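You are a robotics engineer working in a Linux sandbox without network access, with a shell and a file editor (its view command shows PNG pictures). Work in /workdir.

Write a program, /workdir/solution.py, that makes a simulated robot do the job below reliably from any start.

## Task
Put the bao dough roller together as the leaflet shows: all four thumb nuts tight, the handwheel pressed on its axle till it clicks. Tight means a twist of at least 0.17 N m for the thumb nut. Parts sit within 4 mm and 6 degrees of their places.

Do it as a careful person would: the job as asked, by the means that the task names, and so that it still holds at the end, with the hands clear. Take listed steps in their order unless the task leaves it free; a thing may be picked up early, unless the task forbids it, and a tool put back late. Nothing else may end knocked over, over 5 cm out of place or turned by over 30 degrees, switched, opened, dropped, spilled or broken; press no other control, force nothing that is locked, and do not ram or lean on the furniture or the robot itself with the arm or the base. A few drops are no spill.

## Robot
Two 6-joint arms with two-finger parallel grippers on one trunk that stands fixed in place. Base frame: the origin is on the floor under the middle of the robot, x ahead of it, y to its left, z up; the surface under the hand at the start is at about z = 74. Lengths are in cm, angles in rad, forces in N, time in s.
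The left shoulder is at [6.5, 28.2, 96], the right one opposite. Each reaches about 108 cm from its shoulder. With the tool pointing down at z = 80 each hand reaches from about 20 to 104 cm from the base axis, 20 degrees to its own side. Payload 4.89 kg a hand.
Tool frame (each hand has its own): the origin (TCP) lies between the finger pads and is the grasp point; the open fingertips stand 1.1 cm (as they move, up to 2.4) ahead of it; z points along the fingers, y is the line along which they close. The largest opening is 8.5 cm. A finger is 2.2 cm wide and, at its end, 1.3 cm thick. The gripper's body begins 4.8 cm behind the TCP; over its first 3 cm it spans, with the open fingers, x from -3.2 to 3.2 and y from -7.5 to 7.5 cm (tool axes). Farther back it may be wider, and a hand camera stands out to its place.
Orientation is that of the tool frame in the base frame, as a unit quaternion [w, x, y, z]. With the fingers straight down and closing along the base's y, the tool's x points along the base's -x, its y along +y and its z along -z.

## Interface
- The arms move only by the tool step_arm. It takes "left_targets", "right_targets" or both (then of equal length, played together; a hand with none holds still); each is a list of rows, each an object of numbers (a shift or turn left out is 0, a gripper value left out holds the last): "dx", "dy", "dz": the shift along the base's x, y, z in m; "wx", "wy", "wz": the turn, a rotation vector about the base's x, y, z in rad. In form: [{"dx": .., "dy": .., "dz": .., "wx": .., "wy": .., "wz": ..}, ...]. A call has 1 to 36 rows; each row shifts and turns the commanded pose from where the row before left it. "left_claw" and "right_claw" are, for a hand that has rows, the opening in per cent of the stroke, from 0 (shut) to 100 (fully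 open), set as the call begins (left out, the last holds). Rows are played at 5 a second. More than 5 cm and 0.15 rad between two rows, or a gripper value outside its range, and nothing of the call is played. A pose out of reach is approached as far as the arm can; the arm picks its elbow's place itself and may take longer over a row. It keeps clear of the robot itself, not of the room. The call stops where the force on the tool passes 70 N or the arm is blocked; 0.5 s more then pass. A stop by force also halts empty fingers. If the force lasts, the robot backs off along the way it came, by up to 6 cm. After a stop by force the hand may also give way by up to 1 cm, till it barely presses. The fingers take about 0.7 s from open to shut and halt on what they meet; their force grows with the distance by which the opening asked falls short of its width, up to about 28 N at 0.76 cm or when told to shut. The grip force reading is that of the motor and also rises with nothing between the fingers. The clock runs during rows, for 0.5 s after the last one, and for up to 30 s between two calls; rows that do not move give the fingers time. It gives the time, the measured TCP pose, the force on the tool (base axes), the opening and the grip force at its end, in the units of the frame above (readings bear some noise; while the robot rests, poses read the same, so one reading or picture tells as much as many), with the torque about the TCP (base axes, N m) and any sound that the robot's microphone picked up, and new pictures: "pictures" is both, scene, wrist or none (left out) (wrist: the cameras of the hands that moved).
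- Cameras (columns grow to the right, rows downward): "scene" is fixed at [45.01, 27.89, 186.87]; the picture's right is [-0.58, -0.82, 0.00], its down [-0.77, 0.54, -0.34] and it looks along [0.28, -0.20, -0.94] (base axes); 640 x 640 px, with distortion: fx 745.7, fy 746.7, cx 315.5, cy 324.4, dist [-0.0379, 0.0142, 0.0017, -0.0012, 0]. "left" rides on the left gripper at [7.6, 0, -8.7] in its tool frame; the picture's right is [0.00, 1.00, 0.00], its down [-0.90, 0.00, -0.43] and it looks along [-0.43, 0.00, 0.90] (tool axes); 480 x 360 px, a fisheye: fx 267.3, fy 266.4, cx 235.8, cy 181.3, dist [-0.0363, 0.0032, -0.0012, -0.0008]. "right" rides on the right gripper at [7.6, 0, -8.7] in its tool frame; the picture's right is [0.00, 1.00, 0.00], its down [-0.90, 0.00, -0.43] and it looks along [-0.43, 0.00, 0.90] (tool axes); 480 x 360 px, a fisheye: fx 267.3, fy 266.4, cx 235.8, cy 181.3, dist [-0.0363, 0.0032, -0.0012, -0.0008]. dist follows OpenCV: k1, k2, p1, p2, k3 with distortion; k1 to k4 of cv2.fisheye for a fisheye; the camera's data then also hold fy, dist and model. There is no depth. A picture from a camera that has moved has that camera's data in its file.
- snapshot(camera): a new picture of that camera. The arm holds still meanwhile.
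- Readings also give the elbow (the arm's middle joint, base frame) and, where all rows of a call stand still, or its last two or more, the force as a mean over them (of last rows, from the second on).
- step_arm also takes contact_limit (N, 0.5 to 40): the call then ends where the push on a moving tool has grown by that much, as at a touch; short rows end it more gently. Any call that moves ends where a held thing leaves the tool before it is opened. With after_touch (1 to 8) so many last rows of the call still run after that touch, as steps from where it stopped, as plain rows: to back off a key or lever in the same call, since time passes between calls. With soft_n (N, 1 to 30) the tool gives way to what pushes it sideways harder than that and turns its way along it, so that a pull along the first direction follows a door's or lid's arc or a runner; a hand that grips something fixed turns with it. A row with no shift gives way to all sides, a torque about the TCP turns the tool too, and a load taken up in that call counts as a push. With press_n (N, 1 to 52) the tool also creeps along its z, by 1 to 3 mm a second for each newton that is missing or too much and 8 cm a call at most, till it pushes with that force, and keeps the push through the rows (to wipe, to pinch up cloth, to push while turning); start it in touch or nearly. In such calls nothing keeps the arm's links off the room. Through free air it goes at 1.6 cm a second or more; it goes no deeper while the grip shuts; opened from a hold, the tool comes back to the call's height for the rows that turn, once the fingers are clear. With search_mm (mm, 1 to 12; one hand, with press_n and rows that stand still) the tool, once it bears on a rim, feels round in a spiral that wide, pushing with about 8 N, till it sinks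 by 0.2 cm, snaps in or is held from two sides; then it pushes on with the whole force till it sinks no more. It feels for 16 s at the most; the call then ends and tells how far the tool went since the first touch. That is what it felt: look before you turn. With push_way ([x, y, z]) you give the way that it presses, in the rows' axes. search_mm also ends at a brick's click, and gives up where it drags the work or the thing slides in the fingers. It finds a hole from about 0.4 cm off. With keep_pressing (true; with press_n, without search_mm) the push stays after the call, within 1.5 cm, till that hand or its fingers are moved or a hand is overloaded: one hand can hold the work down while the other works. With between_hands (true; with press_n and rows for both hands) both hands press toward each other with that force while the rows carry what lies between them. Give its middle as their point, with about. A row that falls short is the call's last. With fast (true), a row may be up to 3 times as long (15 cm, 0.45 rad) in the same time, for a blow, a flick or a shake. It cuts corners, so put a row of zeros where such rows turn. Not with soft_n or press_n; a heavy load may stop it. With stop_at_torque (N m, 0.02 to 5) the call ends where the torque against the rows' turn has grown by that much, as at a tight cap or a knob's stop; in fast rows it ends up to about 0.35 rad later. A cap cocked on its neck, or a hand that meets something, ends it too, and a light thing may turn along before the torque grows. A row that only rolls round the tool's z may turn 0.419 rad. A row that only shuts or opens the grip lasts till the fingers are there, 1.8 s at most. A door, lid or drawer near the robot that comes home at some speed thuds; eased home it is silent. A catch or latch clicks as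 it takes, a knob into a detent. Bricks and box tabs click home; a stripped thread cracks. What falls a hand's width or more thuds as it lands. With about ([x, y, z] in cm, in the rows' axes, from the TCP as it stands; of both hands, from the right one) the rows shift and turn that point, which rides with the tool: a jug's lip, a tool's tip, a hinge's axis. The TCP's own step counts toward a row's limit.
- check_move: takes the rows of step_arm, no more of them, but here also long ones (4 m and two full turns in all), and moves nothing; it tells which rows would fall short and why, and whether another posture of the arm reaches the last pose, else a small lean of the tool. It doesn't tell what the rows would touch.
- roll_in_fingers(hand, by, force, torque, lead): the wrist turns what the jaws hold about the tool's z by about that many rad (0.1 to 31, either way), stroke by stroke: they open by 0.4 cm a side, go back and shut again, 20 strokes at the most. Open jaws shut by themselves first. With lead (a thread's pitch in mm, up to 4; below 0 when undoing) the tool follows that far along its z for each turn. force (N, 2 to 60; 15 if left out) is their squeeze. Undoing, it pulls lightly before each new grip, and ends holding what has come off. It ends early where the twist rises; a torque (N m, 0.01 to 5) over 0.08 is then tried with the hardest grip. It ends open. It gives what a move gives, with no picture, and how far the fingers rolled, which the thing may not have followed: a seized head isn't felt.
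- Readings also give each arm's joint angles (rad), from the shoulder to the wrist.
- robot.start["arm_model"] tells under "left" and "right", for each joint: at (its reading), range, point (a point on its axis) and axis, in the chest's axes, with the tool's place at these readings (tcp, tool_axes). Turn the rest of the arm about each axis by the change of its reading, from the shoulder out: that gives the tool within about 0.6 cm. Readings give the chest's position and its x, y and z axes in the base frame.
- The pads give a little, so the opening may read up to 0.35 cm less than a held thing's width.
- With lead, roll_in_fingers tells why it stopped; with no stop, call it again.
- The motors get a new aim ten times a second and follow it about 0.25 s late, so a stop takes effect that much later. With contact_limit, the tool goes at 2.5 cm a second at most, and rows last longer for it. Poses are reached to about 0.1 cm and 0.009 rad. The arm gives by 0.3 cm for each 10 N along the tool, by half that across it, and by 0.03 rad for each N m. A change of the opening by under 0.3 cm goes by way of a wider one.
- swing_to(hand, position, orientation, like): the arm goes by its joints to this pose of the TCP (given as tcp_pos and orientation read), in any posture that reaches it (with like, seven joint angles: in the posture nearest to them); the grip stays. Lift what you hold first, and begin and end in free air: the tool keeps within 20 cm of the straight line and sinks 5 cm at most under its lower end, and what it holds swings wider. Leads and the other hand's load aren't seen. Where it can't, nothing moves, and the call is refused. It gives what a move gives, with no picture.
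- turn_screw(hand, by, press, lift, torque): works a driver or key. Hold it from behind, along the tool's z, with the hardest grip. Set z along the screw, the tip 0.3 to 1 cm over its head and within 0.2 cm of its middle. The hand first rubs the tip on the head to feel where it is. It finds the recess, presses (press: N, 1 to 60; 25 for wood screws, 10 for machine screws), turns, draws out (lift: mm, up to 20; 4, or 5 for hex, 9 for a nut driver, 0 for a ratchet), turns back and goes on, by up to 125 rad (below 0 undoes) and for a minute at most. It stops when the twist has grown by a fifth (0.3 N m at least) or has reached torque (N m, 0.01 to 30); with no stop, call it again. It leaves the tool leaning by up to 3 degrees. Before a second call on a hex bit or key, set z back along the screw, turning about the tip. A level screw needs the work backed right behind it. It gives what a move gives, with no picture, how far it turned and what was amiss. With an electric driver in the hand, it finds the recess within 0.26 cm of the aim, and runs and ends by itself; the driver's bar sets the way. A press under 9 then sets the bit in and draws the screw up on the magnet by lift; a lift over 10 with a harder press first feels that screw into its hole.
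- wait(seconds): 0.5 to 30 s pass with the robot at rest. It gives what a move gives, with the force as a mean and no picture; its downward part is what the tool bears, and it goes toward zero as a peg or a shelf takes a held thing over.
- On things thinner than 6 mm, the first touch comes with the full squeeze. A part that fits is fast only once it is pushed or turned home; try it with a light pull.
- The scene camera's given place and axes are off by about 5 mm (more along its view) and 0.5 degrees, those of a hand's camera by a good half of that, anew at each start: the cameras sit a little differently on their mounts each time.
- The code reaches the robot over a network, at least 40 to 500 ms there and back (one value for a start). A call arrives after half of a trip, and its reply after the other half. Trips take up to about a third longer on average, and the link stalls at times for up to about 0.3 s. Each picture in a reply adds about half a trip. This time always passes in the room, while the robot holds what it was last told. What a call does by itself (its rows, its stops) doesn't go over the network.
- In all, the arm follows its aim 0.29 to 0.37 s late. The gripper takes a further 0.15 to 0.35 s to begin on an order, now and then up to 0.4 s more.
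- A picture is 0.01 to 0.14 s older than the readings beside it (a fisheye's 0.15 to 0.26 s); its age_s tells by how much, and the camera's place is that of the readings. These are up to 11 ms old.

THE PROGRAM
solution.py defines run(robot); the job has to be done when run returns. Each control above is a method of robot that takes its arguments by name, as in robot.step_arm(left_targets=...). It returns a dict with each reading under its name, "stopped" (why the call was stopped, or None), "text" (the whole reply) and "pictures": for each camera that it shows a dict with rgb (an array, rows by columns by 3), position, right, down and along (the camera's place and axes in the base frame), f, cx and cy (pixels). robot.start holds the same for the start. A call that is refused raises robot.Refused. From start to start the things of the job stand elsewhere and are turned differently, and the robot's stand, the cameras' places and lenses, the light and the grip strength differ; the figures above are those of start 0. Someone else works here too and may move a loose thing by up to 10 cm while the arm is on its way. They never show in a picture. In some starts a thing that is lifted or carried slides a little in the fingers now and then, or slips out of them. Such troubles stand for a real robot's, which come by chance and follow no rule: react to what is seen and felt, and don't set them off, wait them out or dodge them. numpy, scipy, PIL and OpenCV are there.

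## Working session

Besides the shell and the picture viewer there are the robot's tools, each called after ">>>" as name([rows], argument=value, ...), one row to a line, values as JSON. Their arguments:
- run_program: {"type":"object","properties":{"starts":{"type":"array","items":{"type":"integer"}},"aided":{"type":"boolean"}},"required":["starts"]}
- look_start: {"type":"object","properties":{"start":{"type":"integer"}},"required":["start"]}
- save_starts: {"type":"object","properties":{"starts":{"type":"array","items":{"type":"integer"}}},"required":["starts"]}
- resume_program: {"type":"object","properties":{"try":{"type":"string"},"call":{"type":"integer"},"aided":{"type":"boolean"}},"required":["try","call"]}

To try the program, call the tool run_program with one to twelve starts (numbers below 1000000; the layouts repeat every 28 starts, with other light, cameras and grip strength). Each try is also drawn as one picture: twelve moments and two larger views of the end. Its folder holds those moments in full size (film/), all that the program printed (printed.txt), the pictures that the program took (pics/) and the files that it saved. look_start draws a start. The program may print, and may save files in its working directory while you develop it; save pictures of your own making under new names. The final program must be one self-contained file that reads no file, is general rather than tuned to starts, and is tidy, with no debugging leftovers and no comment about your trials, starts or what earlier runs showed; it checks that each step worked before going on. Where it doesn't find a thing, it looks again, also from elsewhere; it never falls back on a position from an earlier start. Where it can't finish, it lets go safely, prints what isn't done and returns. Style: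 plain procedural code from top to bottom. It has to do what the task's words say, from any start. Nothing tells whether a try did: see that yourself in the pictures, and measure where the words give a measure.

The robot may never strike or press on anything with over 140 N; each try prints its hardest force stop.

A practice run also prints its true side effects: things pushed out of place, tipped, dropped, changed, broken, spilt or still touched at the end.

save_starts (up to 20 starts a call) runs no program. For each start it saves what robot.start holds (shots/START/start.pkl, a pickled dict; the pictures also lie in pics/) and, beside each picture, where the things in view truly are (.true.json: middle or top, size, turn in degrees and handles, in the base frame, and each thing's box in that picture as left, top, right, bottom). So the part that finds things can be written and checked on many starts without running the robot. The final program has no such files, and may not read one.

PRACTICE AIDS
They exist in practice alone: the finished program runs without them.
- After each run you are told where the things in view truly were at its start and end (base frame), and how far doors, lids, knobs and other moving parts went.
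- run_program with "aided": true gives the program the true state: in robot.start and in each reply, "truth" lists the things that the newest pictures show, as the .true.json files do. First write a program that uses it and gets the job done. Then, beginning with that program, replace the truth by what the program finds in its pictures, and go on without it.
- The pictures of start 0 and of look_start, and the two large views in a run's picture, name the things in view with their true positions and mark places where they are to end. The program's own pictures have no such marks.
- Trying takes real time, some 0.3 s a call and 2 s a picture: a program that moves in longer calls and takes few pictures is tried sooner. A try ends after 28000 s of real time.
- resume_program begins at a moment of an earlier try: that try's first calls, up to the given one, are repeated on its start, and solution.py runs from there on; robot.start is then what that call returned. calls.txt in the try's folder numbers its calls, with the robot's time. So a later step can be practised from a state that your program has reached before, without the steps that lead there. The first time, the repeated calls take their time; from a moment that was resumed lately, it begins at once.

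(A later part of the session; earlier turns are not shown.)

```bash
cd /workdir; cat src/c2_find.py src/d_motion.py src/e_plan.py
```

```text
def calibrate(views, base):
    """Fit the base's pose and the camera's true place on its mount to views from all sides."""
    shape, correction = SHAPES["base"], np.eye(4)
    stiffness = 1 / np.array([3, 3, 1e-3, 1e-5, 1e-5, 0.2] + [0.4] * 3 + [0.006] * 3) ** 2
    for reach in (14, 14, 10, 10, 7, 7, 5, 4, 3, 3, 2, 2, 2):
        found = []
        for view in views:
            view = {**view, "pose": view["pose"] @ correction}
            edges = visible_edges(view, shape, base, ())
            if len(edges):
                points, slope, offset, strength = match_edges(view, edges, base, reach)
                J = [leverage(pose, points, sign * slope) for pose, sign in ((base, 1), (view["pose"], -1))]
                found.append((np.hstack(J), offset, strength))
        J, offset, strength = map(np.concatenate, zip(*found))
        moved = np.r_[np.zeros(6), correction[:3, 3], rotvec(correction)]
        step, support = solve(J, offset, strength, reach, stiffness, moved)
        base, correction = base @ nudge(step[:6]), correction @ nudge(step[6:])
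    return base, correction, support


# ---------------------------------------------------------------- finding things on the table

CELL = 0.25
COLOURS = ("red", "blue", "gold", "wood", "dark", "pale", "grey")


def colour_maps(image, table_colour):
    """How much each pixel is of each of the COLOURS, from 0 to 1; the table counts as grey."""
    red, green, blue = np.moveaxis(np.log((image + 6) / (table_colour + 6)), -1, 0)
    warm, yellow, light = red - green, green - blue, (red + green + blue) / 3
    plain = 1 - (np.hypot(warm, yellow) - 0.15) / 0.15
    maps = [(warm - 0.35) / 0.25,
            (blue - red - 0.3) / 0.25,
            np.minimum((yellow - 0.3) / 0.25, (0.7 - warm) / 0.2),
            np.minimum((yellow - 0.15) / 0.15, (0.6 - warm) / 0.2),
            np.minimum((-light - 0.35) / 0.35, plain + 1),
            np.minimum((light + 0.15) / 0.3, plain),
            np.minimum((light + 0.9) / 0.3, plain)]
    return np.clip(np.stack(maps, -1), 0, 1).astype(np.float32)


def plan_view(views, low, high, height):
    """The plane at this height from above, averaged over the views: edges by 8 directions, then COLOURS."""
    xs, ys = (np.arange(low[k], high[k], CELL) for k in (0, 1))
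    points = np.stack(np.broadcast_arrays(xs[:, None], ys, TABLE + height), -1)
    total = np.zeros((len(xs), len(ys), 8 + len(COLOURS)), np.float32)
    weights = np.full((len(xs), len(ys), 1), 0.02, np.float32)
    angles = np.arange(8, dtype=np.float32) * np.pi / 4
    for view in views:
        pixels = project(view, points).astype(np.float32)
        steep = np.clip(unit(view["pose"][:3, 3] - points)[..., 2:], 0, 1).astype(np.float32)
        weight = sample(view["clear"], pixels)[..., None] * steep ** 4
        image = sample(view["image"], pixels)
        gx, gy = (cv2.Sobel(image, -1, *d) / (4 * image.mean(-1, keepdims=True) + 120) for d in ((0, 1), (1, 0)))
        a, b = (gx * gx - gy * gy).sum(-1, keepdims=True), (2 * gx * gy).sum(-1, keepdims=True)
        size = np.hypot(a, b) + 1e-9
        aligned = np.maximum((a * np.cos(angles) + b * np.sin(angles)) / size, 0) ** 2
        edges = cv2.dilate(aligned * np.clip((np.sqrt(size) - 0.03) / 0.12, 0, 1), np.ones((3, 3)))
        total += weight * np.dstack([edges, colour_maps(image, view["table colour"])])
        weights += weight
    return total / weights


def stencil(shape, lie):
    """Level edges and some points of the upper surface of a shape that lies on the table in this way."""
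    back = inv(lie)
    eye = carry(back, 1000 * Z)
    edges = outline(shape, eye)
    edges = edges[~hidden(shape["solids"], edges[:, :3] + 0.5 * back[:3, 2], eye, 0.03)]
    points, along = carry(lie, edges[:, :3]), edges[:, 3:6] @ lie[:3, :3].T
    keep = np.flatnonzero((np.abs(along[:, 2]) < 0.5) & (points[:, 2] < 7))
    keep = keep[::len(keep) // 120 + 1]
    span = length(points[keep, :2]).max()
    grid = np.linspace(-span, span, 48)
    column = np.stack(np.meshgrid(grid, grid, np.arange(6.6, 0, -0.15), indexing="ij"), -1)
    inside = distance(shape["solids"], carry(back, column)) < 0.05
    covered = inside.any(-1) & ~inside[..., 0]
    covered = cv2.erode(covered.astype(np.uint8), np.ones((3, 3))) > 0
    surface = column[covered][np.arange(covered.sum()), inside[covered].argmax(-1)]
    surface = surface[np.random.default_rng(0).permutation(len(surface))[:24]]
    return points[keep], np.arctan2(along[keep, 0], -along[keep, 1]), surface, span


def gap_to(things, points):
    """Each point's distance from the nearest of the things."""
    return np.min([np.full(len(points), 99.0)] + [distance(t["solids"], carry(inv(t["pose"]), points)) for t in things], 0)


def candidates(shape, lie, yaws, area, taken, count):
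    """The likeliest poses of the shape in the area, apart from the things that have taken their places."""
    points, normals, surface, span = stencil(shape, lie)
    low, high, margin = area["low"], area["high"], 13
    points = np.vstack([surface, points])
    levels, level = np.unique((points[:, 2] / 0.7).round() * 0.7, return_inverse=True)
    for height in levels:
        if height not in area:
            area[height] = plan_view(area["views"], low - margin, high + margin, height)
    maps = np.stack([area[height] for height in levels])
    spots = np.stack(np.meshgrid(*(np.arange(low[k], high[k], 2 * CELL) for k in (0, 1)), TABLE + 0.4), -1).reshape(-1, 3)
    spots = spots[gap_to(taken, spots) > 0.6]
    strides = np.array(maps.strides) // maps.itemsize
    starts, n = ((spots[:, :2] - low + margin) / CELL).round().astype(int) @ strides[1:3], len(surface)
    best, best_yaw = np.zeros(len(spots)), np.zeros(len(spots))
    for yaw in np.linspace(-yaws, yaws, int(yaws * (3.2 * min(span, 12) + 2.5)) + 1):
        cells = (carry(turn(yaw * Z), points)[:, :2] / CELL).round().astype(int)
        channel = np.r_[[8 + COLOURS.index(shape["colour"])] * n, ((normals + yaw) * 8 / np.pi).round().astype(int) % 8]
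        index = level * strides[0] + cells @ strides[1:3] + channel
        colour = maps.take(starts[:, None] + index[:n], mode="clip").mean(1)
        likely = np.flatnonzero(colour > 0.3)
        score = colour[likely] * maps.take(starts[likely, None] + index[n:], mode="clip").mean(1)
        better = score > best[likely]
        best[likely[better]], best_yaw[likely[better]] = score[better], yaw
    found = []
    while len(found) < count and best.max() > 0.1:
        k = best.argmax()
        found.append((best[k], shift(*spots[k, :2], TABLE) @ turn(best_yaw[k] * Z) @ lie))
        best[length(spots - spots[k]) < 1.2] = 0
    return found


def find(name, area, taken, lies=(np.eye(4),), yaws=None):
    """The thing of this name that fits the area's pictures best, or None."""
    shape, best = SHAPES[name], None
    for lie in lies:
        twofold = name not in ("handwheel", "steel roller", "full rest") and lie[2, 2] > 0.9
        for score, pose in candidates(shape, lie, yaws or np.pi / (1 + twofold), area, taken, 4):
            pose, support = fit(shape, pose, area["views"], (0.4, 0.4, 0, 0, 0, 0.08), taken)
            dev.log("    candidate", name, pose[:2, 3], round(score, 2), round(support, 2), level=2)  #dev
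            if support > 0.42 and (best is None or support * score > best["merit"]):
                best = {**thing_at(name, pose), "merit": support * score}
    return best


# ---------------------------------------------------------------- moving

SIDE = {"left": 1, "right": -1}
DOWN = turn(np.pi * Y)
state = {}


class Trouble(Exception):
    """A step did not work."""


def order(control, **arguments):
    state["reading"] = getattr(state["robot"], control)(**arguments)
    dev.n += 1  #dev
    return state["reading"]


def tool(hand, reading=None):
    reading = reading or state["reading"]
    w, *xyz = reading[hand + "_orientation"]
    return shift(reading[hand + "_tcp_pos"]) @ turn(Rotation.from_quat([*xyz, w]).as_rotvec())


def finger_gap(hand):
    return state["reading"][hand + "_finger_gap"]


def hand_pose(position, yaw=0.0, lean=(0, 0, 0)):
    """Fingers down, turned about the vertical by yaw and then by the level rotation vector lean."""
    return shift(position) @ turn(lean) @ turn(yaw * Z) @ DOWN


def yaw_and_lean(pose):
    lean = unit(np.array([pose[1, 2], -pose[0, 2], 0])) * np.arccos(min(-pose[2, 2], 1))
    upright = turn(-lean) @ pose
    return np.arctan2(-upright[0, 1], upright[1, 1]), lean


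def spare_reach(hand, pose):
    """How far the arm is from fully stretched at this pose; below 0 where it cannot take the pose."""
    wrist = pose[:3, 3] - 24.2 * pose[:3, 2] - [6, 42 * SIDE[hand], 96]
    out = np.hypot(*wrist[:2])
    if not 28 < out < 93:
        return -1.0
    heading = np.arctan2(wrist[1], wrist[0]) + SIDE[hand] * np.arcsin(13.4 / out)
    across = np.array([-np.sin(heading), np.cos(heading), 0])
    yaw = yaw_and_lean(pose)[0]
    if abs(yaw - heading) > 2.75 or abs(yaw) > 3.0 or abs(across @ pose[:3, 2]) > 0.93:
        return -1.0
    return 81.7 - length(wrist + 13.4 * SIDE[hand] * across - 10 * unit(np.cross(pose[:3, 2], across)))


def way(a, b, step):
    """Poses from a to b, a row apart, that turn the wrist the way its range allows."""
    start, end = (np.hstack([pose[:3, 3], *yaw_and_lean(pose)]) for pose in (a, b))
    change = end - start
    n = int(max(length(change[:3]) / step, (abs(change[3]) + length(change[4:])) / 0.14)) + 1
    return [hand_pose(q[:3], q[3], q[4:]) for q in np.linspace(start, end, n + 1)[1:]]


def move(hand, *poses, step=4.0, gap=None, rest=0, gain=0.5, **options):
    """Lead the hand through the poses, then keep it still for rest rows. Gives why it stopped early, or None.

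    The share gain of what the arm misses its aim by is made up for in the next move.
    """
    path = [state["aim"][hand]]
    for pose in poses:
        path += way(path[-1], pose, step)
    path += path[-1:] * rest
    if gap is not None:
        options[hand + "_claw"] = float(np.clip(100 * gap / 8.5, 0, 100))
    pictures = options.pop("pictures", "none")
    while len(path) > 1:
        rows = [dict(zip(("dx", "dy", "dz", "wx", "wy", "wz"),
                         np.r_[(b[:3, 3] - a[:3, 3]) / 100, rotvec(b @ inv(a))].round(6).tolist()))
                for a, b in zip(path[:36], path[1:])]
        path = path[len(rows):]
        reading = order("step_arm", **{hand + "_targets": rows}, **options,
                        pictures=pictures if len(path) == 1 else "none")
        miss = inv(path[0]) @ tool(hand)
        if reading["stopped"] or length(miss[:3, 3]) > 1.0:
            dev.log("    STOP", miss[:3, 3], reading[hand + "_force"], reading[hand + "_moment"], finger_gap(hand), " | ".join(l for l in reading["text"].splitlines() if not l.startswith(("chest", "left", "right", "truth", "t:")))[:200])  #dev
            state["aim"][hand] = tool(hand)
            return reading["stopped"] or "out of reach"
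        state["aim"][hand] = path[0] @ nudge(gain * np.r_[miss[:3, 3], rotvec(miss)])
    return None


# ---------------------------------------------------------------- choosing how to hold and carry

QUARTER = np.pi / 2
HIGH = TABLE + STUD_TOP + 7.0
DESCENT = (0, 1.5, 3, 4.5, 6)

# Where the fingers may close on each part: the point between them, the closing line's turn from the part's y,
# the width, the height that the fingertips keep, and how much worse this hold is than the best.
HOLDS = {
    "dough tray": [((0, 0, 1.7), QUARTER, 6.6, 1.0, 0)] + [((0, v, 1.5), 0, 0.3, 0.8, 2) for v in (-5.4, 5.4)],
    "feed shelf": [((u, v, 1.3), 0, 0.3, 0.52, 0) for u in (-1.7, 1.7) for v in (-5.85, 5.85)]
    + [((0, v, 1.0), QUARTER, 7.2, 0.15, 2) for v in (-5.5, 5.5)],
    "brass block": [((0, 0, 2.0), 0, 1.6, 1.3, 0), ((0, 0, 1.8), QUARTER, 6.6, 0.6, 2)],
    "white block": [((0, 0, 3.0), 0, 1.6, 2.3, 0), ((0, 0, 2.8), QUARTER, 6.6, 1.6, 2)],
    "black block": [((0, 0, 1.9), 0, 1.6, 1.3, 0), ((0, 0, 1.6), QUARTER, 6.6, 0.5, 2)],
    "wooden roller": [((0, 0, 1.8), QUARTER, 3.6, 0.8, 0)],
    "steel roller": [((0, -0.1, 1.8), QUARTER, 3.6, 0.8, 0)],
    "finger guard": [((0, 0, 1.3), QUARTER, 1.4, 0.6, 0), ((0, 0, 1.3), 0, 5.0, 0.6, 1)],
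    "thumb nut": [((0, 0, 0.8), yaw, 2.2, 0.2, 0) for yaw in np.arange(6) * np.pi / 6],
    "handwheel": [((0, 0, 1.1), yaw, 5.6, 0.15, 0) for yaw in np.arange(6) * np.pi / 6],
}


def lifted(pose, by):
    return shift(0, 0, by) @ pose


def aloft(pose):
    return lifted(pose, max(0, HIGH - pose[2, 3]))


def others(thing):
    return [t for t in state["things"] if t is not thing]


def within_reach(hand, pose):
    return spare_reach(hand, pose) > 1.2 and spare_reach(hand, aloft(pose)) > 1.2


def has_room(pose, gap, things, need, heights=(0,)):
    """Whether the hand, at these heights over the pose, keeps that far from the things and, fingers apart, the table."""
    solids, own = hand_shape(gap)
    if carry(pose, own[own[:, 2] < -3])[:, 2].min() - TABLE < need:
        return False
    for thing in sorted(things, key=lambda t: length(t["pose"][:3, 3] - pose[:3, 3])):
        if gap_to([thing], pose[None, :3, 3])[0] < 16:
            for height in heights:
                at = inv(thing["pose"]) @ lifted(pose, height)
                if (distance(thing["solids"], carry(at, own)).min() < need
                        or distance(solids, carry(inv(at), thing["edges"][:, :3])).min() < need):
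                    return False
    return True


@cache
def grips(name):
    """All ways to hold a part: the tool's pose in the part's frame, the width and a cost."""
    found = []
    for point, yaw, width, floor, cost in HOLDS[name]:
        for tilt in np.radians([0, -8, 8, -15, 15, -22, 22, -30, 30, -38, 38]):
            depth = (point[2] - floor - 1.1 * abs(np.sin(tilt))) / np.cos(tilt)
            for flip in (0, np.pi):
                pose = hand_pose(point, yaw + flip) @ turn(tilt * Y) @ shift(0, 0, depth - tip_length(width))
                found.append({"pose": pose, "width": width, "tilt": abs(tilt), "cost": cost + 4 * abs(tilt)})
    return found


def awkward(hand, pose):
    """A cost for a wrist turned far round, for reaching across and for a stretched arm."""
    return (0.1 * yaw_and_lean(pose)[0] ** 2 - 0.01 * SIDE[hand] * pose[1, 3]
            + 0.1 * max(0, 4 - spare_reach(hand, aloft(pose))))


def opening(pose, width, things):
    """The widest of some openings that leaves the fingers room to come down to this pose, or None."""
    for spare, need in ((1.8, 0.5), (1.2, 0.4), (0.7, 0.3)):
        gap = min(width + spare, 8.5)
        if has_room(pose, gap, things, need, DESCENT):
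            return gap
    return None


def release_height(thing, seat, grip, most):
    """How far over its seat the thing must be let go so that the hand keeps clear, or None if over most."""
    for height in np.arange(0, most + 0.01, 0.2):
        if has_room(lifted(seat @ grip["pose"], height), min(grip["width"] + 0.5, 8.5), others(thing), 0.12):
            return height
    return None


def endings(thing, step):
    """The hands and grips that can put the thing into its seat, each with its handiest seat."""
    found = []
    for hand in SIDE:
        for grip in filter(step["suits"], grips(thing["name"])):
            seats = [seat for seat in step["seats"] if within_reach(hand, seat @ grip["pose"])]
            for seat in sorted(seats, key=lambda seat: awkward(hand, seat @ grip["pose"])):
                drop = release_height(thing, seat, grip, step["drop"])
                if drop is not None:
                    found.append({"hand": hand, "grip": grip, "seat": seat, "drop": drop, "entry": step["entry"],
                                  "cost": grip["cost"] + awkward(hand, seat @ grip["pose"])})
                    break
    return found


def takes(pose, plans, things):
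    """Those of the plans that can take up a part at this pose, the best first, with the fingers' opening."""
    plans = [plan for plan in plans if within_reach(plan["hand"], pose @ plan["grip"]["pose"])]
    for plan in sorted(plans, key=lambda plan: plan["cost"] + awkward(plan["hand"], pose @ plan["grip"]["pose"])):
        gap = opening(pose @ plan["grip"]["pose"], plan["grip"]["width"], things)
        if gap is not None:
            yield {**plan, "gap": gap}


def any_grip(thing, hands=SIDE):
    return [{"hand": hand, "grip": grip, "cost": grip["cost"]} for hand in hands for grip in grips(thing["name"])]


def plan_halfway(thing, finishes, coming):
    """A plan that takes the thing to a free spot from which one of the finishes can take it on, or None.

    coming: things that will be in the way by then.
    """
    base, rest = state["base"], others(thing) + coming
    starts = [plan for hand in SIDE for plan in islice(takes(thing["pose"], any_grip(thing, [hand]), others(thing)), 6)]
    starts.sort(key=lambda plan: plan["cost"])
    places = np.array([(x, y, TABLE) for x in range(61, 92, 2) for y in range(-44, 45, 2)], float)
    places = sorted(places[gap_to(rest, places + 0.5 * Z) > 3],
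                    key=lambda p: length(p - base[:3, 3]) + 0.3 * length(p - thing["pose"][:3, 3]))
    spots = [shift(place) @ turn(k * np.pi / 4 * Z) for place in places for k in range(8)]

    @cache
    def serves(k, clear):
        return (gap_to(rest, carry(spots[k], thing["edges"][::3, :3])).min() > clear
                and any(takes(spots[k], finishes, rest)))

    for clear, plan in product((2.5, 1.2), starts):
        for k, spot in enumerate(spots):
            pose = spot @ plan["grip"]["pose"]
            if (within_reach(plan["hand"], pose) and serves(k, clear)
                    and has_room(pose, plan["gap"], rest, 0.3 * clear, DESCENT)):
                return {**plan, "seat": spot}
    return None


def steps(base):
    """The leaflet's steps: the part, its seats, the height over them at which it first meets something,
    how far it may be left to slide home, and which grips suit."""
    def step(name, place, entry, yaws=(0, np.pi), drop=0.0, suits=lambda grip: grip["cost"] - 4 * grip["tilt"] < 1.5):
        return {"name": name, "seats": [base @ place @ turn(yaw * Z) for yaw in yaws], "entry": entry,
                "drop": drop, "suits": suits}

    def upright(grip):
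        return grip["cost"] == 0

    def blocks(name, z, drop):
        return [step(name, shift(0, v, z), STUD_TOP - z, drop=drop, suits=upright) for v in (7, -7)]

    return [step("dough tray", shift(7.48, 0, 0.8), 0.7, suits=None),
            step("feed shelf", shift(-7.1, 0, 4.6), 1.3),
            *blocks("brass block", 0.8, 3.2),
            step("wooden roller", shift(0, 0, 1.6), 1.8),
            *blocks("white block", 3.4, 0.6),
            step("steel roller", shift(0, 0, 5.6), 1.8, yaws=[0]),
            *blocks("black block", 7.4, 1.2),
            step("finger guard", shift(0, 0, 9.8), STUD_TOP - 9.8),
            *[step("thumb nut", shift(u, v, 10.2), STUD_TOP - 10.2, yaws=np.arange(12) * np.pi / 6, suits=upright)
              for u, v in STUDS],
            step("handwheel", shift(0, -9.5, 7.4) @ turn(QUARTER * X) @ turn(-QUARTER * Z), 1.1, yaws=[0],
                 suits=lambda grip: grip["tilt"] > 0.5 and abs(grip["pose"][1, 1]) > 0.99 and grip["pose"][0, 2] > 0)]
```

```bash
cd /workdir; cat src/f_look.py src/g_act.py
```

```text
# ---------------------------------------------------------------- looking round

PARTS = (["finger guard", "feed shelf", "dough tray", "handwheel", "wooden roller", "steel roller"]
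         + ["brass block", "white block", "black block"] * 2 + ["thumb nut"] * 4)
LOW_CORNER, HIGH_CORNER = np.array([54.0, -55.0]), np.array([112.0, 55.0])
ON_TABLE = (0.3, 0.3, 0, 0, 0, 0.04)


def go(hand, *poses, **options):
    stopped = move(hand, *poses, **options)
    if stopped:
        raise Trouble(f"the {hand} hand was stopped: {stopped}")


def travel(hand, pose, **options):
    """Up, across above everything, and down to the pose."""
    go(hand, aloft(state["aim"][hand]), aloft(pose), pose, **options)


def view_of(hand, reading):
    view = make_view(reading["pictures"][hand], tool(hand, reading), state["mount"][hand], reading[hand + "_finger_gap"])
    dev.views.append((dev.n, hand, view))  #dev
    return view


def look(hand, *poses, **options):
    go(hand, *poses, rest=2, pictures="wrist", **options)
    return view_of(hand, state["reading"])


def park(hand):
    parked = hand_pose((54, 44 * SIDE[hand], 102))
    if length(tool(hand)[:3, 3] - parked[:3, 3]) > 1:
        travel(hand, parked)


def use(hand):
    park("left" if hand == "right" else "right")


def sweep(yaw):
    """Each hand pictures its half of the table. Gives (hand, reading) for each picture."""
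    shots = []
    for hand, side in SIDE.items():
        use(hand)
        for x, y, lean in ((68, 38, 0), (88, 37, 0.2), (86, 12, 0.2), (68, 12, 0)):
            travel(hand, hand_pose((x, y * side, 97), yaw * side, -lean * Y), gap=8.5, rest=2, pictures="wrist")
            shots.append((hand, state["reading"]))
    return shots


def area_of(shots, low=LOW_CORNER, high=HIGH_CORNER):
    return {"views": [view_of(*shot) for shot in shots], "low": low, "high": high}


def find_base():
    """Find the roller's base and calibrate each hand's camera on it. Gives the pictures of the table."""
    shots = []
    for yaw in (0, 1.2, -1.2):
        shots += sweep(yaw)
        base = find("base", area_of(shots), [], yaws=0.6)
        if base:
            break
    else:
        raise Trouble("the roller's base is not to be seen")
    for hand in ("right", "left"):
        use(hand)
        own, side = [shot for shot in shots if shot[0] == hand], SIDE[hand]
        for dx, dy, yaw, tilt in ((0, 0, QUARTER * side, 0.1), (-2, 0, 0, 0), (0, 3 * side, -QUARTER * side, -0.2)):
            look(hand, hand_pose(base["pose"][:3, 3] + [dx, dy, 16], yaw) @ turn(tilt * Y))
            own.append((hand, state["reading"]))
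        base["pose"], correction, support = calibrate(area_of(own)["views"], base["pose"])
        dev.log("calibrated", hand, base["pose"][:2, 3], rotvec(base["pose"]), correction[:3, 3], support)  #dev
        if support < 0.55:
            raise Trouble("the roller's base is not to be made out")
        state["mount"][hand] = state["mount"][hand] @ correction
    state["base"] = base["pose"]
    state["things"].append(base)
    return shots


def find_stands(shots):
    """Find the leaflet, which stands behind the base, and the rest that the rollers lie on."""
    things = state["things"]
    behind = area_of(shots, state["base"][:2, 3] + [14, -25], state["base"][:2, 3] + [40, 25])
    leaflet = find("leaflet", behind, things, [turn(-np.pi / 3 * Y)], 0.3)
    things += [leaflet] * bool(leaflet)
    rest = find("full rest", area_of(shots), things)
    if rest:
        things.append(thing_at("rest", rest["pose"]))
        things.append(thing_at("wooden roller", rest["pose"] @ shift(-3.3, 0, 0.5)))
        things.append(thing_at("steel roller", rest["pose"] @ shift(3.3, 0, 0.5)))


def loose(name=None):
    return [t for t in state["things"] if t["name"] in PARTS and not t["fitted"] and name in (None, t["name"])]


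def take_stock(shots):
    """Check where the loose parts lie and search for those that are not there. Tells whether all are found."""
    area = area_of(shots)
    for thing in loose():
        thing["pose"], support = fit(thing, thing["pose"], area["views"], ON_TABLE, others(thing))
        dev.log("    stock", thing["name"], round(support, 2), level=2)  #dev
        if support < 0.45:
            state["things"] = others(thing)
    for k, name in enumerate(PARTS):
        if sum(t["name"] == name for t in state["things"]) < PARTS[:k + 1].count(name):
            thing = find(name, area, state["things"], LIES.get(name, [np.eye(4)]))
            state["things"] += [thing] * bool(thing)
            dev.log("found", name, *([thing["pose"][:3, 3], dev.err(thing), round(thing["merit"], 2)] if thing else [None]))  #dev
    return sum(t["name"] in PARTS for t in state["things"]) == len(PARTS)


def look_round(shots=None):
    """Find all loose parts, if need be with more pictures from elsewhere."""
    shots = shots or sweep(0)
    for yaw in (1.2, -1.2):
        if take_stock(shots):
            return
        shots = shots + sweep(yaw)
    take_stock(shots)


# ---------------------------------------------------------------- handling

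IN_HAND = (0.03, 0.02, 0.4, 0.01, 0.04, 0.003)
IN_SEAT = (0.2, 0.2, 0.2, 0.02, 0.02, 0.02)


def over(seat, height):
    return seat @ shift(0, 0, height)


def approach(hand, pose, way):
    """Come to the pose in short stages, so that the arm's steady error is averaged out."""
    for k in range(1, 6):
        go(hand, shift(0.3 * (5 - k) * way) @ pose, gain=1 / k)
    dev.log("    approached", (tool(hand) - pose)[:3, 3], rotvec(inv(pose) @ tool(hand)))  #dev


def sight(thing, view, leeway=ON_TABLE):
    """Correct the thing's pose from a new view."""
    pose, support = fit(thing, thing["pose"], [view], leeway, others(thing))
    off = length(pose[:3, 3] - thing["pose"][:3, 3])
    dev.log("    sight", thing["name"], pose[:3, 3], "off", round(off, 3), "support", round(support, 2), dev.err({**thing, "pose": pose}))  #dev
    dev.overlay(view, thing, pose, f"s{support:.2f} o{off:.2f}")  #dev
    if support < 0.33 or off > 1:
        raise Trouble(f"the {thing['name']} is not where it should be")
    thing["pose"] = pose


def pick(thing, plan):
    """Take the thing up. Gives the load: the plan with the thing, where it came from and its pose in the tool's frame."""
    hand, grip = plan["hand"], plan["grip"]
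    use(hand)
    travel(hand, aloft(thing["pose"] @ grip["pose"]), gap=plan["gap"])
    sight(thing, look(hand, lifted(thing["pose"] @ grip["pose"], 6)))
    sight(thing, look(hand, thing["pose"] @ grip["pose"], step=0.6, contact_limit=6))
    go(hand, thing["pose"] @ grip["pose"])
    go(hand, gap=0, rest=1, gain=0)
    view = look(hand, gain=0)
    dev.log("    gap", finger_gap(hand), state["reading"][hand + "_gripper_force"], state["reading"][hand + "_force"])  #dev
    try:
        if not holding(plan):
            raise Trouble(f"the fingers missed the {thing['name']}")
        sight(thing, view)
    except Trouble:
        go(hand, gap=plan["gap"], rest=1, gain=0)
        raise
    state["load"] = {**plan, "thing": thing, "origin": thing["pose"], "held": inv(tool(hand)) @ thing["pose"]}
    go(hand, lifted(tool(hand), 2), step=1)
    return state["load"]


def holding(plan):
    return max(plan["grip"]["width"] - 0.5, 0.12) < finger_gap(plan["hand"]) < plan["grip"]["width"] + 0.3


def check_hold(load, view):
    """See how the thing sits in the fingers now: it may have slid down, sagged or fallen out."""
    hand, thing = load["hand"], load["thing"]
    if not holding(load):
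        dev.log("    LOST", finger_gap(hand), [q for q in state["reading"].get("truth", []) if q["name"] == thing["name"]])  #dev
        raise Trouble(f"the {thing['name']} has slipped out")
    axes = view["tool"] @ shift(0, 0, tip_length(finger_gap(hand)) - 0.6)
    level = unit(np.cross(axes[:3, 1], Z))
    axes[:3, :3] = np.c_[level, axes[:3, 1], np.cross(level, axes[:3, 1])]
    pose, support = fit(thing, view["tool"] @ load["held"], [view], IN_HAND, (), axes)
    dev.log("    in hand", (pose - view["tool"] @ load["held"])[:3, 3], rotvec(inv(view["tool"]) @ pose @ inv(load["held"])), "support", round(support, 2), "gap", finger_gap(hand), dev.err({**thing, "pose": pose}), "prior", dev.err({**thing, "pose": view["tool"] @ load["held"]}))  #dev
    dev.overlay(view, thing, pose, f"h{support:.2f}")  #dev
    if support > 0.3:
        load["held"] = inv(view["tool"]) @ pose


def tool_for(load, pose):
    return pose @ inv(load["held"])


def height_over(load, seat):
    return (inv(seat) @ tool(load["hand"]) @ load["held"])[2, 3]


def bring(load, pose):
    travel(load["hand"], aloft(tool_for(load, pose)))
    check_hold(load, look(load["hand"], tool_for(load, pose), step=2))


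def lower(load, seat, height, step, limit):
    """Lower the load to this height over the seat, or till it bears on something. Gives the height reached."""
    hand = load["hand"]
    move(hand, tool_for(load, over(seat, height)), step=step, gain=0.2, contact_limit=limit)
    dev.log("    down", (tool(hand) @ load["held"] - seat)[:3, 3], state["reading"][hand + "_force"])  #dev
    if height_over(load, seat) > max(height, 0) + 0.3 or not holding(load):
        check_hold(load, look(hand, gain=0))
    return height_over(load, seat)


def release(load):
    """Open the fingers and draw back. Gives a view of the thing."""
    hand = load["hand"]
    go(hand, gap=min(load["grip"]["width"] + 0.5, 8.5), rest=1, gain=0)
    state["load"] = None
    go(hand, lifted(state["aim"][hand], 2), step=1)
    return look(hand, lifted(tool(hand), 4))


def set_down(load, spot):
    thing = load["thing"]
    bring(load, lifted(spot, 4.5))
    move(load["hand"], tool_for(load, lifted(spot, 0.8)), step=0.6, contact_limit=6)
    move(load["hand"], tool_for(load, lifted(spot, -0.3)), step=0.15, contact_limit=4)
    thing["pose"] = spot
    sight(thing, release(load))


def spiral(seat, k):
    return seat @ shift(0.05 * np.sqrt(k) * np.array([np.cos(2.4 * k), np.sin(2.4 * k), 0]))


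def put(load):
    """Thread the thing onto its studs or pins, or lay it into its bed, and see that it sits."""
    hand, thing, seat, entry, drop = (load[key] for key in ("hand", "thing", "seat", "entry", "drop"))
    bring(load, over(seat, entry + 2))
    for k in range(8):
        aim = spiral(seat, k)
        approach(hand, tool_for(load, over(aim, entry + 0.3)), Z)
        height = lower(load, aim, max(entry - 1, 0), 0.15, 10)
        if height < entry - min(0.5, 0.4 * entry):
            break
    else:
        raise Trouble(f"the {thing['name']} does not go in")
    for _ in range(3):
        if height > drop + 0.9:
            height = lower(load, aim, drop + 0.6, 0.4, 18)
    if lower(load, aim, drop - 0.1, 0.15, 8) > drop + 0.7:
        raise Trouble(f"the {thing['name']} does not go down")
    thing["pose"] = seat
    sight(thing, release(load), IN_SEAT)
    miss = inv(seat) @ thing["pose"]
    dev.log("    seated", miss[:3, 3], np.degrees(rotvec(miss)))  #dev
    if length(miss[:3, 3]) > 0.45 or length(rotvec(miss)) > 0.09:
        raise Trouble(f"the {thing['name']} does not sit right")


def screw(load):
    hand, thing, seat, entry = (load[key] for key in ("hand", "thing", "seat", "entry"))
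    bring(load, over(seat, entry + 2))
    approach(hand, tool_for(load, over(seat, entry + 0.3)), Z)
    lower(load, seat, entry - 0.9, 0.1, 6)
    state["load"] = None
    for k in range(8):
        reading = order("roll_in_fingers", hand=hand, by=6.28 if k < 2 else 12.56, force=15, torque=0.24, lead=dev.lead)
        dev.text(height_over(load, seat))  #dev
        state["aim"][hand] = tool(hand)
        view = look(hand, gain=0)
        thing["pose"] = over(seat, height_over(load, seat))
        try:
            sight(thing, view, (0.03, 0.03, 0.4, 0, 0, 0))
        except Trouble:
            pass
        if (inv(seat) @ thing["pose"])[2, 3] < 0.1 and k > 1:
            break
    go(hand, lifted(state["aim"][hand], 3), step=1)


def press(load):
    hand, thing, seat, entry = (load[key] for key in ("hand", "thing", "seat", "entry"))
    bring(load, over(seat, entry + 2.2))
    approach(hand, tool_for(load, over(seat, entry + 0.6)), seat[:3, 2])
    lower(load, seat, entry - 1.2, 0.1, 6)
    order("step_arm", **{hand + "_targets": [{"dx": 0}] * 10}, press_n=25, search_mm=4, push_way=(-seat[:3, 2]).tolist())
    dev.text(height_over(load, seat))  #dev
    state["aim"][hand] = tool(hand)
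    check_hold(load, look(hand, gain=0))
    dev.log("    at", (inv(seat) @ tool(hand) @ load["held"])[:3, 3])  #dev
    move(hand, shift(0.4 * seat[:3, 2]) @ tool(hand), step=0.1, contact_limit=6)
    dev.text(height_over(load, seat))  #dev
    go(hand, gap=7, rest=1, gain=0)
    state["load"] = None
    look(hand, tool(hand) @ shift(0, 0, -6), step=1)
    look(hand, aloft(tool(hand)))


# ---------------------------------------------------------------- the job

def let_go():
    """Put back what a hand still holds, and raise both hands."""
    load = state["load"]
    if load and holding(load):
        try:
            set_down(load, load["origin"])
        except Trouble as trouble:
            print(trouble)
    state["load"] = None
    for hand in SIDE:
        if tool(hand)[2, 3] < HIGH - 1:
            move(hand, aloft(tool(hand)), step=1, contact_limit=15)


def stage(thing, step, obstacles):
    """Move the thing to a spot from which it can go straight to its seat."""
    plan = plan_halfway(thing, endings(thing, step), obstacles)
    dev.plan("halfway", plan)  #dev
    if plan is None:
        raise Trouble(f"there is no way to take the {thing['name']}")
    set_down(pick(thing, plan), plan["seat"])


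def make_room(steps):
    """Move the parts that could no longer be taken once the roller stands."""
    finished = [thing_at(step["name"], step["seats"][0]) for step in steps[:-1]]
    for step in steps[2:]:
        for thing in loose(step["name"]):
            if not next(takes(thing["pose"], any_grip(thing), [state["things"][0]] + finished), None):
                dev.log("MAKE ROOM", thing["name"])  #dev
                stage(thing, step, finished)


def fit_part(step):
    if not loose(step["name"]):
        raise Trouble(f"no {step['name']} is to be seen")
    thing = min(loose(step["name"]), key=lambda t: length(t["pose"][:3, 3] - step["seats"][0][:3, 3]))
    dev.log("STEP", step["name"], thing["pose"][:3, 3])  #dev
    finishes = endings(thing, step)
    if not next(takes(thing["pose"], finishes, others(thing)), None):
        stage(thing, step, [])
    plan = next(takes(thing["pose"], finishes, others(thing)), None)
    dev.plan("direct", plan)  #dev
    if plan is None:
        raise Trouble(f"there is no way to take the {thing['name']}")
    {"thumb nut": screw, "handwheel": press}.get(step["name"], put)(pick(thing, plan))
    thing.update(pose=plan["seat"], fitted=True)


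def persist(action, *arguments):
    """Try an action; where it fails, let go, look round and try again."""
    for _ in range(4):
        try:
            return action(*arguments)
        except Trouble as trouble:
            print(trouble)
            dev.log("TROUBLE", trouble)  #dev
            let_go()
            look_round()
    return action(*arguments)


def run(robot):
    state.update(robot=robot, reading=robot.start, aim={}, mount={}, things=[], load=None)
    for hand in SIDE:
        state["aim"][hand] = tool(hand)
        state["mount"][hand] = MOUNT
    first = dev.resume()  #dev
    if first is None:  #dev
        shots = find_base()
        find_stands(shots)
        look_round(shots)
        persist(make_room, steps(state["base"]))
    for step in steps(state["base"])[first or 0:dev.last]:
        dev.save(step)  #dev
        persist(fit_part, step)
    for hand in SIDE:
        park(hand)
```

```bash
cd /workdir; ls runs | tail -20; ls runs/025_start16 | grep -v '^[ov]0' | head -30; for s in 13 16; do echo == $s; grep -n -B14 -A3 "left the tool" runs/025_start$s/log.txt | cut -c1-230 | head -40; done
```

```text
015_start7
016_start7
017_start7
018_start7
019_start7
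020_start7
021_start7
022_start3
022_start7
023_start13
023_start16
023_start22
023_start5
024_start5
025_start0
025_start13
025_start16
025_start17
025_start22
025_start5
calls.txt
film
film.png
log.txt
pics
printed.txt
solution.py
state00_c17.pkl
== 13
88-[   64.5 c17]   plan halfway left tilt 0 width 1.6 gap 3.4 drop 0 seat [69. 12. 74.]
89-[   98.1 c19]     sight white block [61.631 -3.505 74.   ] off 0.048 support 0.8 err [ 0.03 -0.    0.  ] tilt 0
90-[  101.8 c20]     sight white block [61.635 -3.514 74.   ] off 0.01 support 0.71 err [ 0.04 -0.01  0.  ] tilt 0
91-[  105.2 c23]     gap 1.61 21.9 [0.0, 0.7, 0.3]
92-[  105.2 c23]     sight white block [61.693 -3.497 74.   ] off 0.06 support 0.68 err [-0.01  0.    0.  ] tilt 0
93-[  114.3 c26]     in hand [ 0.001 -0.007  0.052] [0.001 0.001 0.   ] support 0.8 gap 1.61 err [-0.05 -0.01  0.01] tilt 0 prior err [-0.04 -0.01 -0.04] tilt 0
94-[  118.9 c28]     STOP [ 0.041  0.023 -0.362] [0.3, -0.2, 0.3] [0.01, 0.0, 0.0] 1.61 stopped in row 8 (left hand): the force on the tool changed by as much as was asked; the commanded pose now lies on the row's line, as far alo
95-[  123.4 c31]     sight white block [68.975 12.016 74.   ] off 0.03 support 0.81 err [-0.03  0.12  0.  ] tilt 0
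96-[  123.4 c31] STEP dough tray [93.927 10.148 74.   ]
97-[  123.4 c31]   plan direct left tilt 22 width 6.6 gap 8.4 drop 0.0 seat [81.966 -2.968 74.8  ]
98-[  131.8 c33]     sight dough tray [93.839 10.156 74.   ] off 0.088 support 0.66 err [-0.06  0.06 -0.  ] tilt 0
99-[  135.5 c34]     sight dough tray [93.898 10.099 74.   ] off 0.083 support 0.49 err [-0. -0. -0.] tilt 0
100-[  139.6 c37]     gap 6.6 21.7 [0.4, 0.8, 0.2]
101-[  139.6 c37]     sight dough tray [93.907 10.109 74.   ] off 0.013 support 0.47 err [ 0.01  0.01 -0.  ] tilt 0
102:[  150.1 c40]     STOP [ 0.144 -0.025  0.136] [0.3, -0.3, 0.9] [-0.02, 0.0, -0.01] 0.0 stopped in row 9 (left hand): the held thing left the tool; the commanded pose is now the measured one
103:[  150.1 c40] TROUBLE the left hand was stopped: stopped in row 9 (left hand): the held thing left the tool; the commanded pose is now the measured one
104-[  182.8 c50]     stock wooden roller 0.71
105-[  182.8 c50]     stock steel roller 0.63
106-[  182.8 c50]     stock finger guard 0.7
== 16
87-[   64.0 c17] STEP dough tray [93.101 11.948 74.   ]
88-[   64.0 c17]   plan halfway left tilt 30 width 6.6 gap 8.4 drop 0 seat [77. 36. 74.]
89-[  101.8 c19]     sight dough tray [93.035 11.86  74.   ] off 0.109 support 0.64 err [-0.07 -0.14 -0.  ] tilt 0
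90-[  105.5 c20]     sight dough tray [93.027 11.959 74.   ] off 0.099 support 0.69 err [-0.07 -0.04 -0.  ] tilt 0
91-[  109.7 c23]     gap 6.61 31.3 [-0.4, -0.9, -0.2]
92-[  109.7 c23]     sight dough tray [93.096 11.912 74.   ] off 0.084 support 0.64 err [ 0.1  -0.09 -0.  ] tilt 0
93-[  118.6 c26]     in hand [-0.023  0.005 -0.035] [-0.001  0.007 -0.   ] support 0.52 gap 6.61 err [-0.08 -0.06 -0.04] tilt 0 prior err [-0.06 -0.06 -0.01] tilt 0
94-[  123.3 c28]     STOP [ 0.195  0.003 -0.187] [0.1, -0.8, 1.1] [0.05, 0.01, -0.01] 6.61 stopped in row 8 (left hand): the force on the tool changed by as much as was asked; the commanded pose now lies on the row's line, as far 
95-[  127.6 c31]     sight dough tray [76.993 36.027 74.   ] off 0.028 support 0.68 err [-0.01 -0.07  0.  ] tilt 0
96-[  127.6 c31]   plan direct left tilt 0 width 6.6 gap 8.4 drop 0.0 seat [81.997  2.038 74.799]
97-[  131.9 c33]     sight dough tray [76.983 36.087 74.   ] off 0.06 support 0.73 err [-0.02 -0.01  0.  ] tilt 0
98-[  135.7 c34]     sight dough tray [76.942 36.06  74.   ] off 0.048 support 0.45 err [-0.06 -0.04  0.  ] tilt 0
99-[  140.0 c37]     gap 6.59 30.6 [0.5, 0.4, -0.1]
100-[  140.0 c37]     sight dough tray [76.757 35.889 74.   ] off 0.252 support 0.45 err [-0.24 -0.21  0.  ] tilt 0
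101:[  144.6 c39]     STOP [14.979 -2.067 -0.05 ] [0.2, 1.0, 0.2] [-0.12, -0.04, 0.03] 3.63 stopped in row 13 (left hand): the held thing left the tool; the commanded pose is now the measured one
102:[  144.6 c39] TROUBLE the left hand was stopped: stopped in row 13 (left hand): the held thing left the tool; the commanded pose is now the measured one
103-[  171.2 c48]     stock wooden roller 0.5
104-[  171.2 c48]     stock steel roller 0.62
105-[  171.2 c48]     stock finger guard 0.7
```

```bash
cd /workdir; grep -n "STEP black" runs/025_start17/log.txt; awk '/STEP steel/{f=1} f' runs/025_start17/log.txt | grep -E "STEP|down|seated|in hand|STOP" | cut -c1-220 | head -60
```

```text
188:[  404.3 c179] STEP black block [65.094 26.86  74.   ]
201:[  440.5 c200] STEP black block [71.584 30.299 74.   ]
[  365.2 c159] STEP steel roller [ 66.631 -21.198  74.5  ]
[  390.2 c169]     in hand [-0.003  0.008  0.221] [ 0.    -0.013  0.002] support 0.65 gap 3.56 err [0.04 0.1  0.2 ] tilt 90 prior err [ 0.05  0.12 -0.01] tilt 90
[  397.6 c175]     down [-0.068 -0.079  0.839] [0.4, 0.3, -3.1]
[  399.7 c176]     down [-0.011 -0.099  0.199] [0.2, -0.9, 2.1]
[  404.3 c179]     seated [-0.025 -0.107  0.013] [-0.113 -0.031  0.356]
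[  404.3 c179] STEP black block [65.094 26.86  74.   ]
[  425.7 c189]     in hand [ 0.018 -0.     0.013] [ 0.    -0.009  0.   ] support 0.87 gap 1.61 err [0.07 0.07 0.06] tilt 0 prior err [0.06 0.07 0.05] tilt 0
[  433.0 c195]     down [0.01  0.099 3.232] [0.4, 0.6, -0.5]
[  434.8 c196]     down [0.07  0.089 1.332] [-0.2, -0.9, -0.4]
[  436.5 c197]     down [0.    0.089 0.672] [0.0, -1.2, -1.0]
[  440.5 c200]     seated [ 0.02  -0.01  -0.016] [-0.058 -0.035 -0.187]
[  440.5 c200] STEP black block [71.584 30.299 74.   ]
[  458.5 c209]     in hand [ 0.015 -0.004 -0.004] [ 0.002 -0.007 -0.   ] support 0.86 gap 1.57 err [ 0.07  0.05 -0.04] tilt 0 prior err [ 0.06  0.05 -0.04] tilt 0
[  465.8 c215]     down [ 0.075 -0.015  3.256] [1.0, -0.6, -0.6]
[  467.5 c216]     down [ 0.025 -0.015  1.486] [0.1, -0.5, 0.1]
[  469.2 c217]     down [ 0.025 -0.015  0.746] [0.0, 0.8, 0.0]
[  473.9 c220]     seated [ 0.046 -0.046 -0.018] [ 0.059  0.103 -0.176]
[  473.9 c220] STEP finger guard [ 75.153 -23.365  74.   ]
[  497.5 c230]     in hand [-0.011  0.016  0.049] [ 0.003  0.008 -0.   ] support 0.74 gap 1.41 err [0.03 0.   0.04] tilt 0 prior err [ 0.04 -0.   -0.01] tilt 0
[  504.9 c236]     down [-0.044  0.077  0.828] [1.0, -1.1, -0.7]
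[  507.0 c237]     down [-0.064 -0.029  0.218] [-1.0, -0.9, 4.7]
[  511.4 c240]     seated [-0.08  -0.035  0.234] [ 0.024 -0.276  0.123]
[  511.4 c240] STEP thumb nut [78.033 14.703 74.   ]
[  538.8 c250]     in hand [ 0.005 -0.013  0.071] [0.    0.015 0.   ] support 0.65 gap 2.22 err [-0.05  0.05  0.05] tilt 0 prior err [-0.05  0.06 -0.02] tilt 0
[  543.6 c252]     STOP [ 0.086 -0.117 -0.35 ] [-0.1, 0.5, 0.3] [-0.03, -0.02, -0.02] 2.22 stopped in row 8 (left hand): the force on the tool changed by as much as was asked; the commanded pose now lies on the row's lin
[  567.5 c264]     in hand [-0.003 -0.002 -0.011] [-0.     0.002 -0.   ] support 0.75 gap 2.16 err [ 0.11 -0.01  0.01] tilt 0 prior err [ 0.11 -0.    0.02] tilt 0
[  575.7 c270]     down [ 0.044 -0.005  0.739] [2.1, -2.7, 4.3]
[  818.2 c287] STEP thumb nut [92.756  3.553 74.   ]
[  840.5 c296]     in hand [ 0.006  0.002 -0.003] [-0.     0.006  0.   ] support 0.68 gap 2.2 err [-0.07 -0.11  0.03] tilt 0 prior err [-0.07 -0.11  0.04] tilt 0
[  845.2 c298]     STOP [ 0.01   0.009 -0.304] [0.2, 0.2, 0.1] [-0.02, 0.01, -0.02] 2.2 stopped in row 8 (left hand): the force on the tool changed by as much as was asked; the commanded pose now lies on the row's line, 
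[  869.9 c310]     in hand [-0.007 -0.     0.013] [-0.     0.007 -0.   ] support 0.71 gap 2.23 err [ 0.08 -0.01 -0.01] tilt 0 prior err [ 0.08 -0.01 -0.02] tilt 0
[  877.4 c316]     STOP [ 0.076 -0.083 -0.794] [-0.5, -0.7, 0.6] [-0.01, -0.02, 0.0] 2.23 stopped in row 10 (left hand): the force on the tool changed by as much as was asked; the commanded pose now lies on the row's lin
[  877.4 c316]     down [-0.085 -0.085  1.293] [-0.5, -0.7, 0.6]
[  878.6 c317]     in hand [-0.004  0.003  0.003] [ 0.     0.004 -0.   ] support 0.72 gap 2.23 err [ 0.11 -0.   -0.02] tilt 1 prior err [ 0.11 -0.01 -0.03] tilt 1
[ 1107.7 c334] STEP thumb nut [ 83.41  -22.668  74.   ]
[ 1129.8 c344]     in hand [-0.     0.002  0.026] [-0.     0.001  0.   ] support 0.72 gap 2.19 err [ 0.13 -0.06 -0.02] tilt 0 prior err [ 0.13 -0.06 -0.05] tilt 0
[ 1137.5 c350]     STOP [-0.1   -0.068 -0.266] [-0.1, 0.1, 1.0] [0.01, -0.04, 0.0] 2.19 stopped in row 12 (right hand): the force on the tool changed by as much as was asked; the commanded pose now lies on the row's line
[ 1137.5 c350]     down [ 0.093 -0.056  0.766] [-0.1, 0.1, 1.0]
[ 1302.7 c367] STEP thumb nut [ 95.709 -21.385  74.   ]
[ 1325.7 c376]     in hand [0.002 0.003 0.047] [0.    0.001 0.   ] support 0.78 gap 2.18 err [-0.    0.04  0.06] tilt 0 prior err [-0.    0.04  0.01] tilt 0
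[ 1330.4 c378]     STOP [ 0.021 -0.044 -0.354] [0.1, 0.1, -0.3] [0.04, 0.02, -0.02] 2.18 stopped in row 8 (right hand): the force on the tool changed by as much as was asked; the commanded pose now lies on the row's line
[ 1353.6 c390]     in hand [ 0.002 -0.    -0.018] [-0.    -0.004 -0.   ] support 0.69 gap 2.15 err [ 0.12 -0.01 -0.06] tilt 0 prior err [ 0.12 -0.01 -0.04] tilt 0
[ 1361.6 c396]     STOP [-0.057 -0.012 -0.232] [3.4, 0.0, -0.2] [-0.06, -0.11, 0.03] 2.12 stopped in row 13 (right hand): the force on the tool changed by as much as was asked; the commanded pose now lies on the row's li
[ 1361.6 c396]     down [ 0.054 -0.007  0.732] [3.4, 0.0, -0.2]
[ 1530.0 c413] STEP handwheel [ 92.302 -35.385  74.   ]
[ 1550.6 c422]     in hand [0.006 0.002 0.013] [-0.     0.003 -0.   ] support 0.49 gap 5.54 err [ 0.08 -0.    0.04] tilt 0 prior err [0.07 0.   0.03] tilt 0
[ 1555.2 c424]     STOP [ 0.025 -0.016 -0.353] [-0.7, -0.7, 0.2] [-0.03, -0.01, 0.0] 5.54 stopped in row 8 (right hand): the force on the tool changed by as much as was asked; the commanded pose now lies on the row's lin
[ 1584.7 c436]     in hand [-0.002 -0.001  0.003] [ 0.    -0.001 -0.   ] support 0.64 gap 5.61 err [-0.01 -0.02  0.07] tilt 90 prior err [-0.   -0.02  0.07] tilt 90
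[ 1594.0 c442]     down [-0.037  0.013  0.037] [-0.5, -0.4, -0.6]
[ 1599.4 c444]     in hand [ 0.002 -0.003  0.126] [ 0.    -0.007 -0.   ] support 0.32 gap 5.61 err [0.   0.88 0.25] tilt 90 prior err [-0.    0.89  0.14] tilt 90
```

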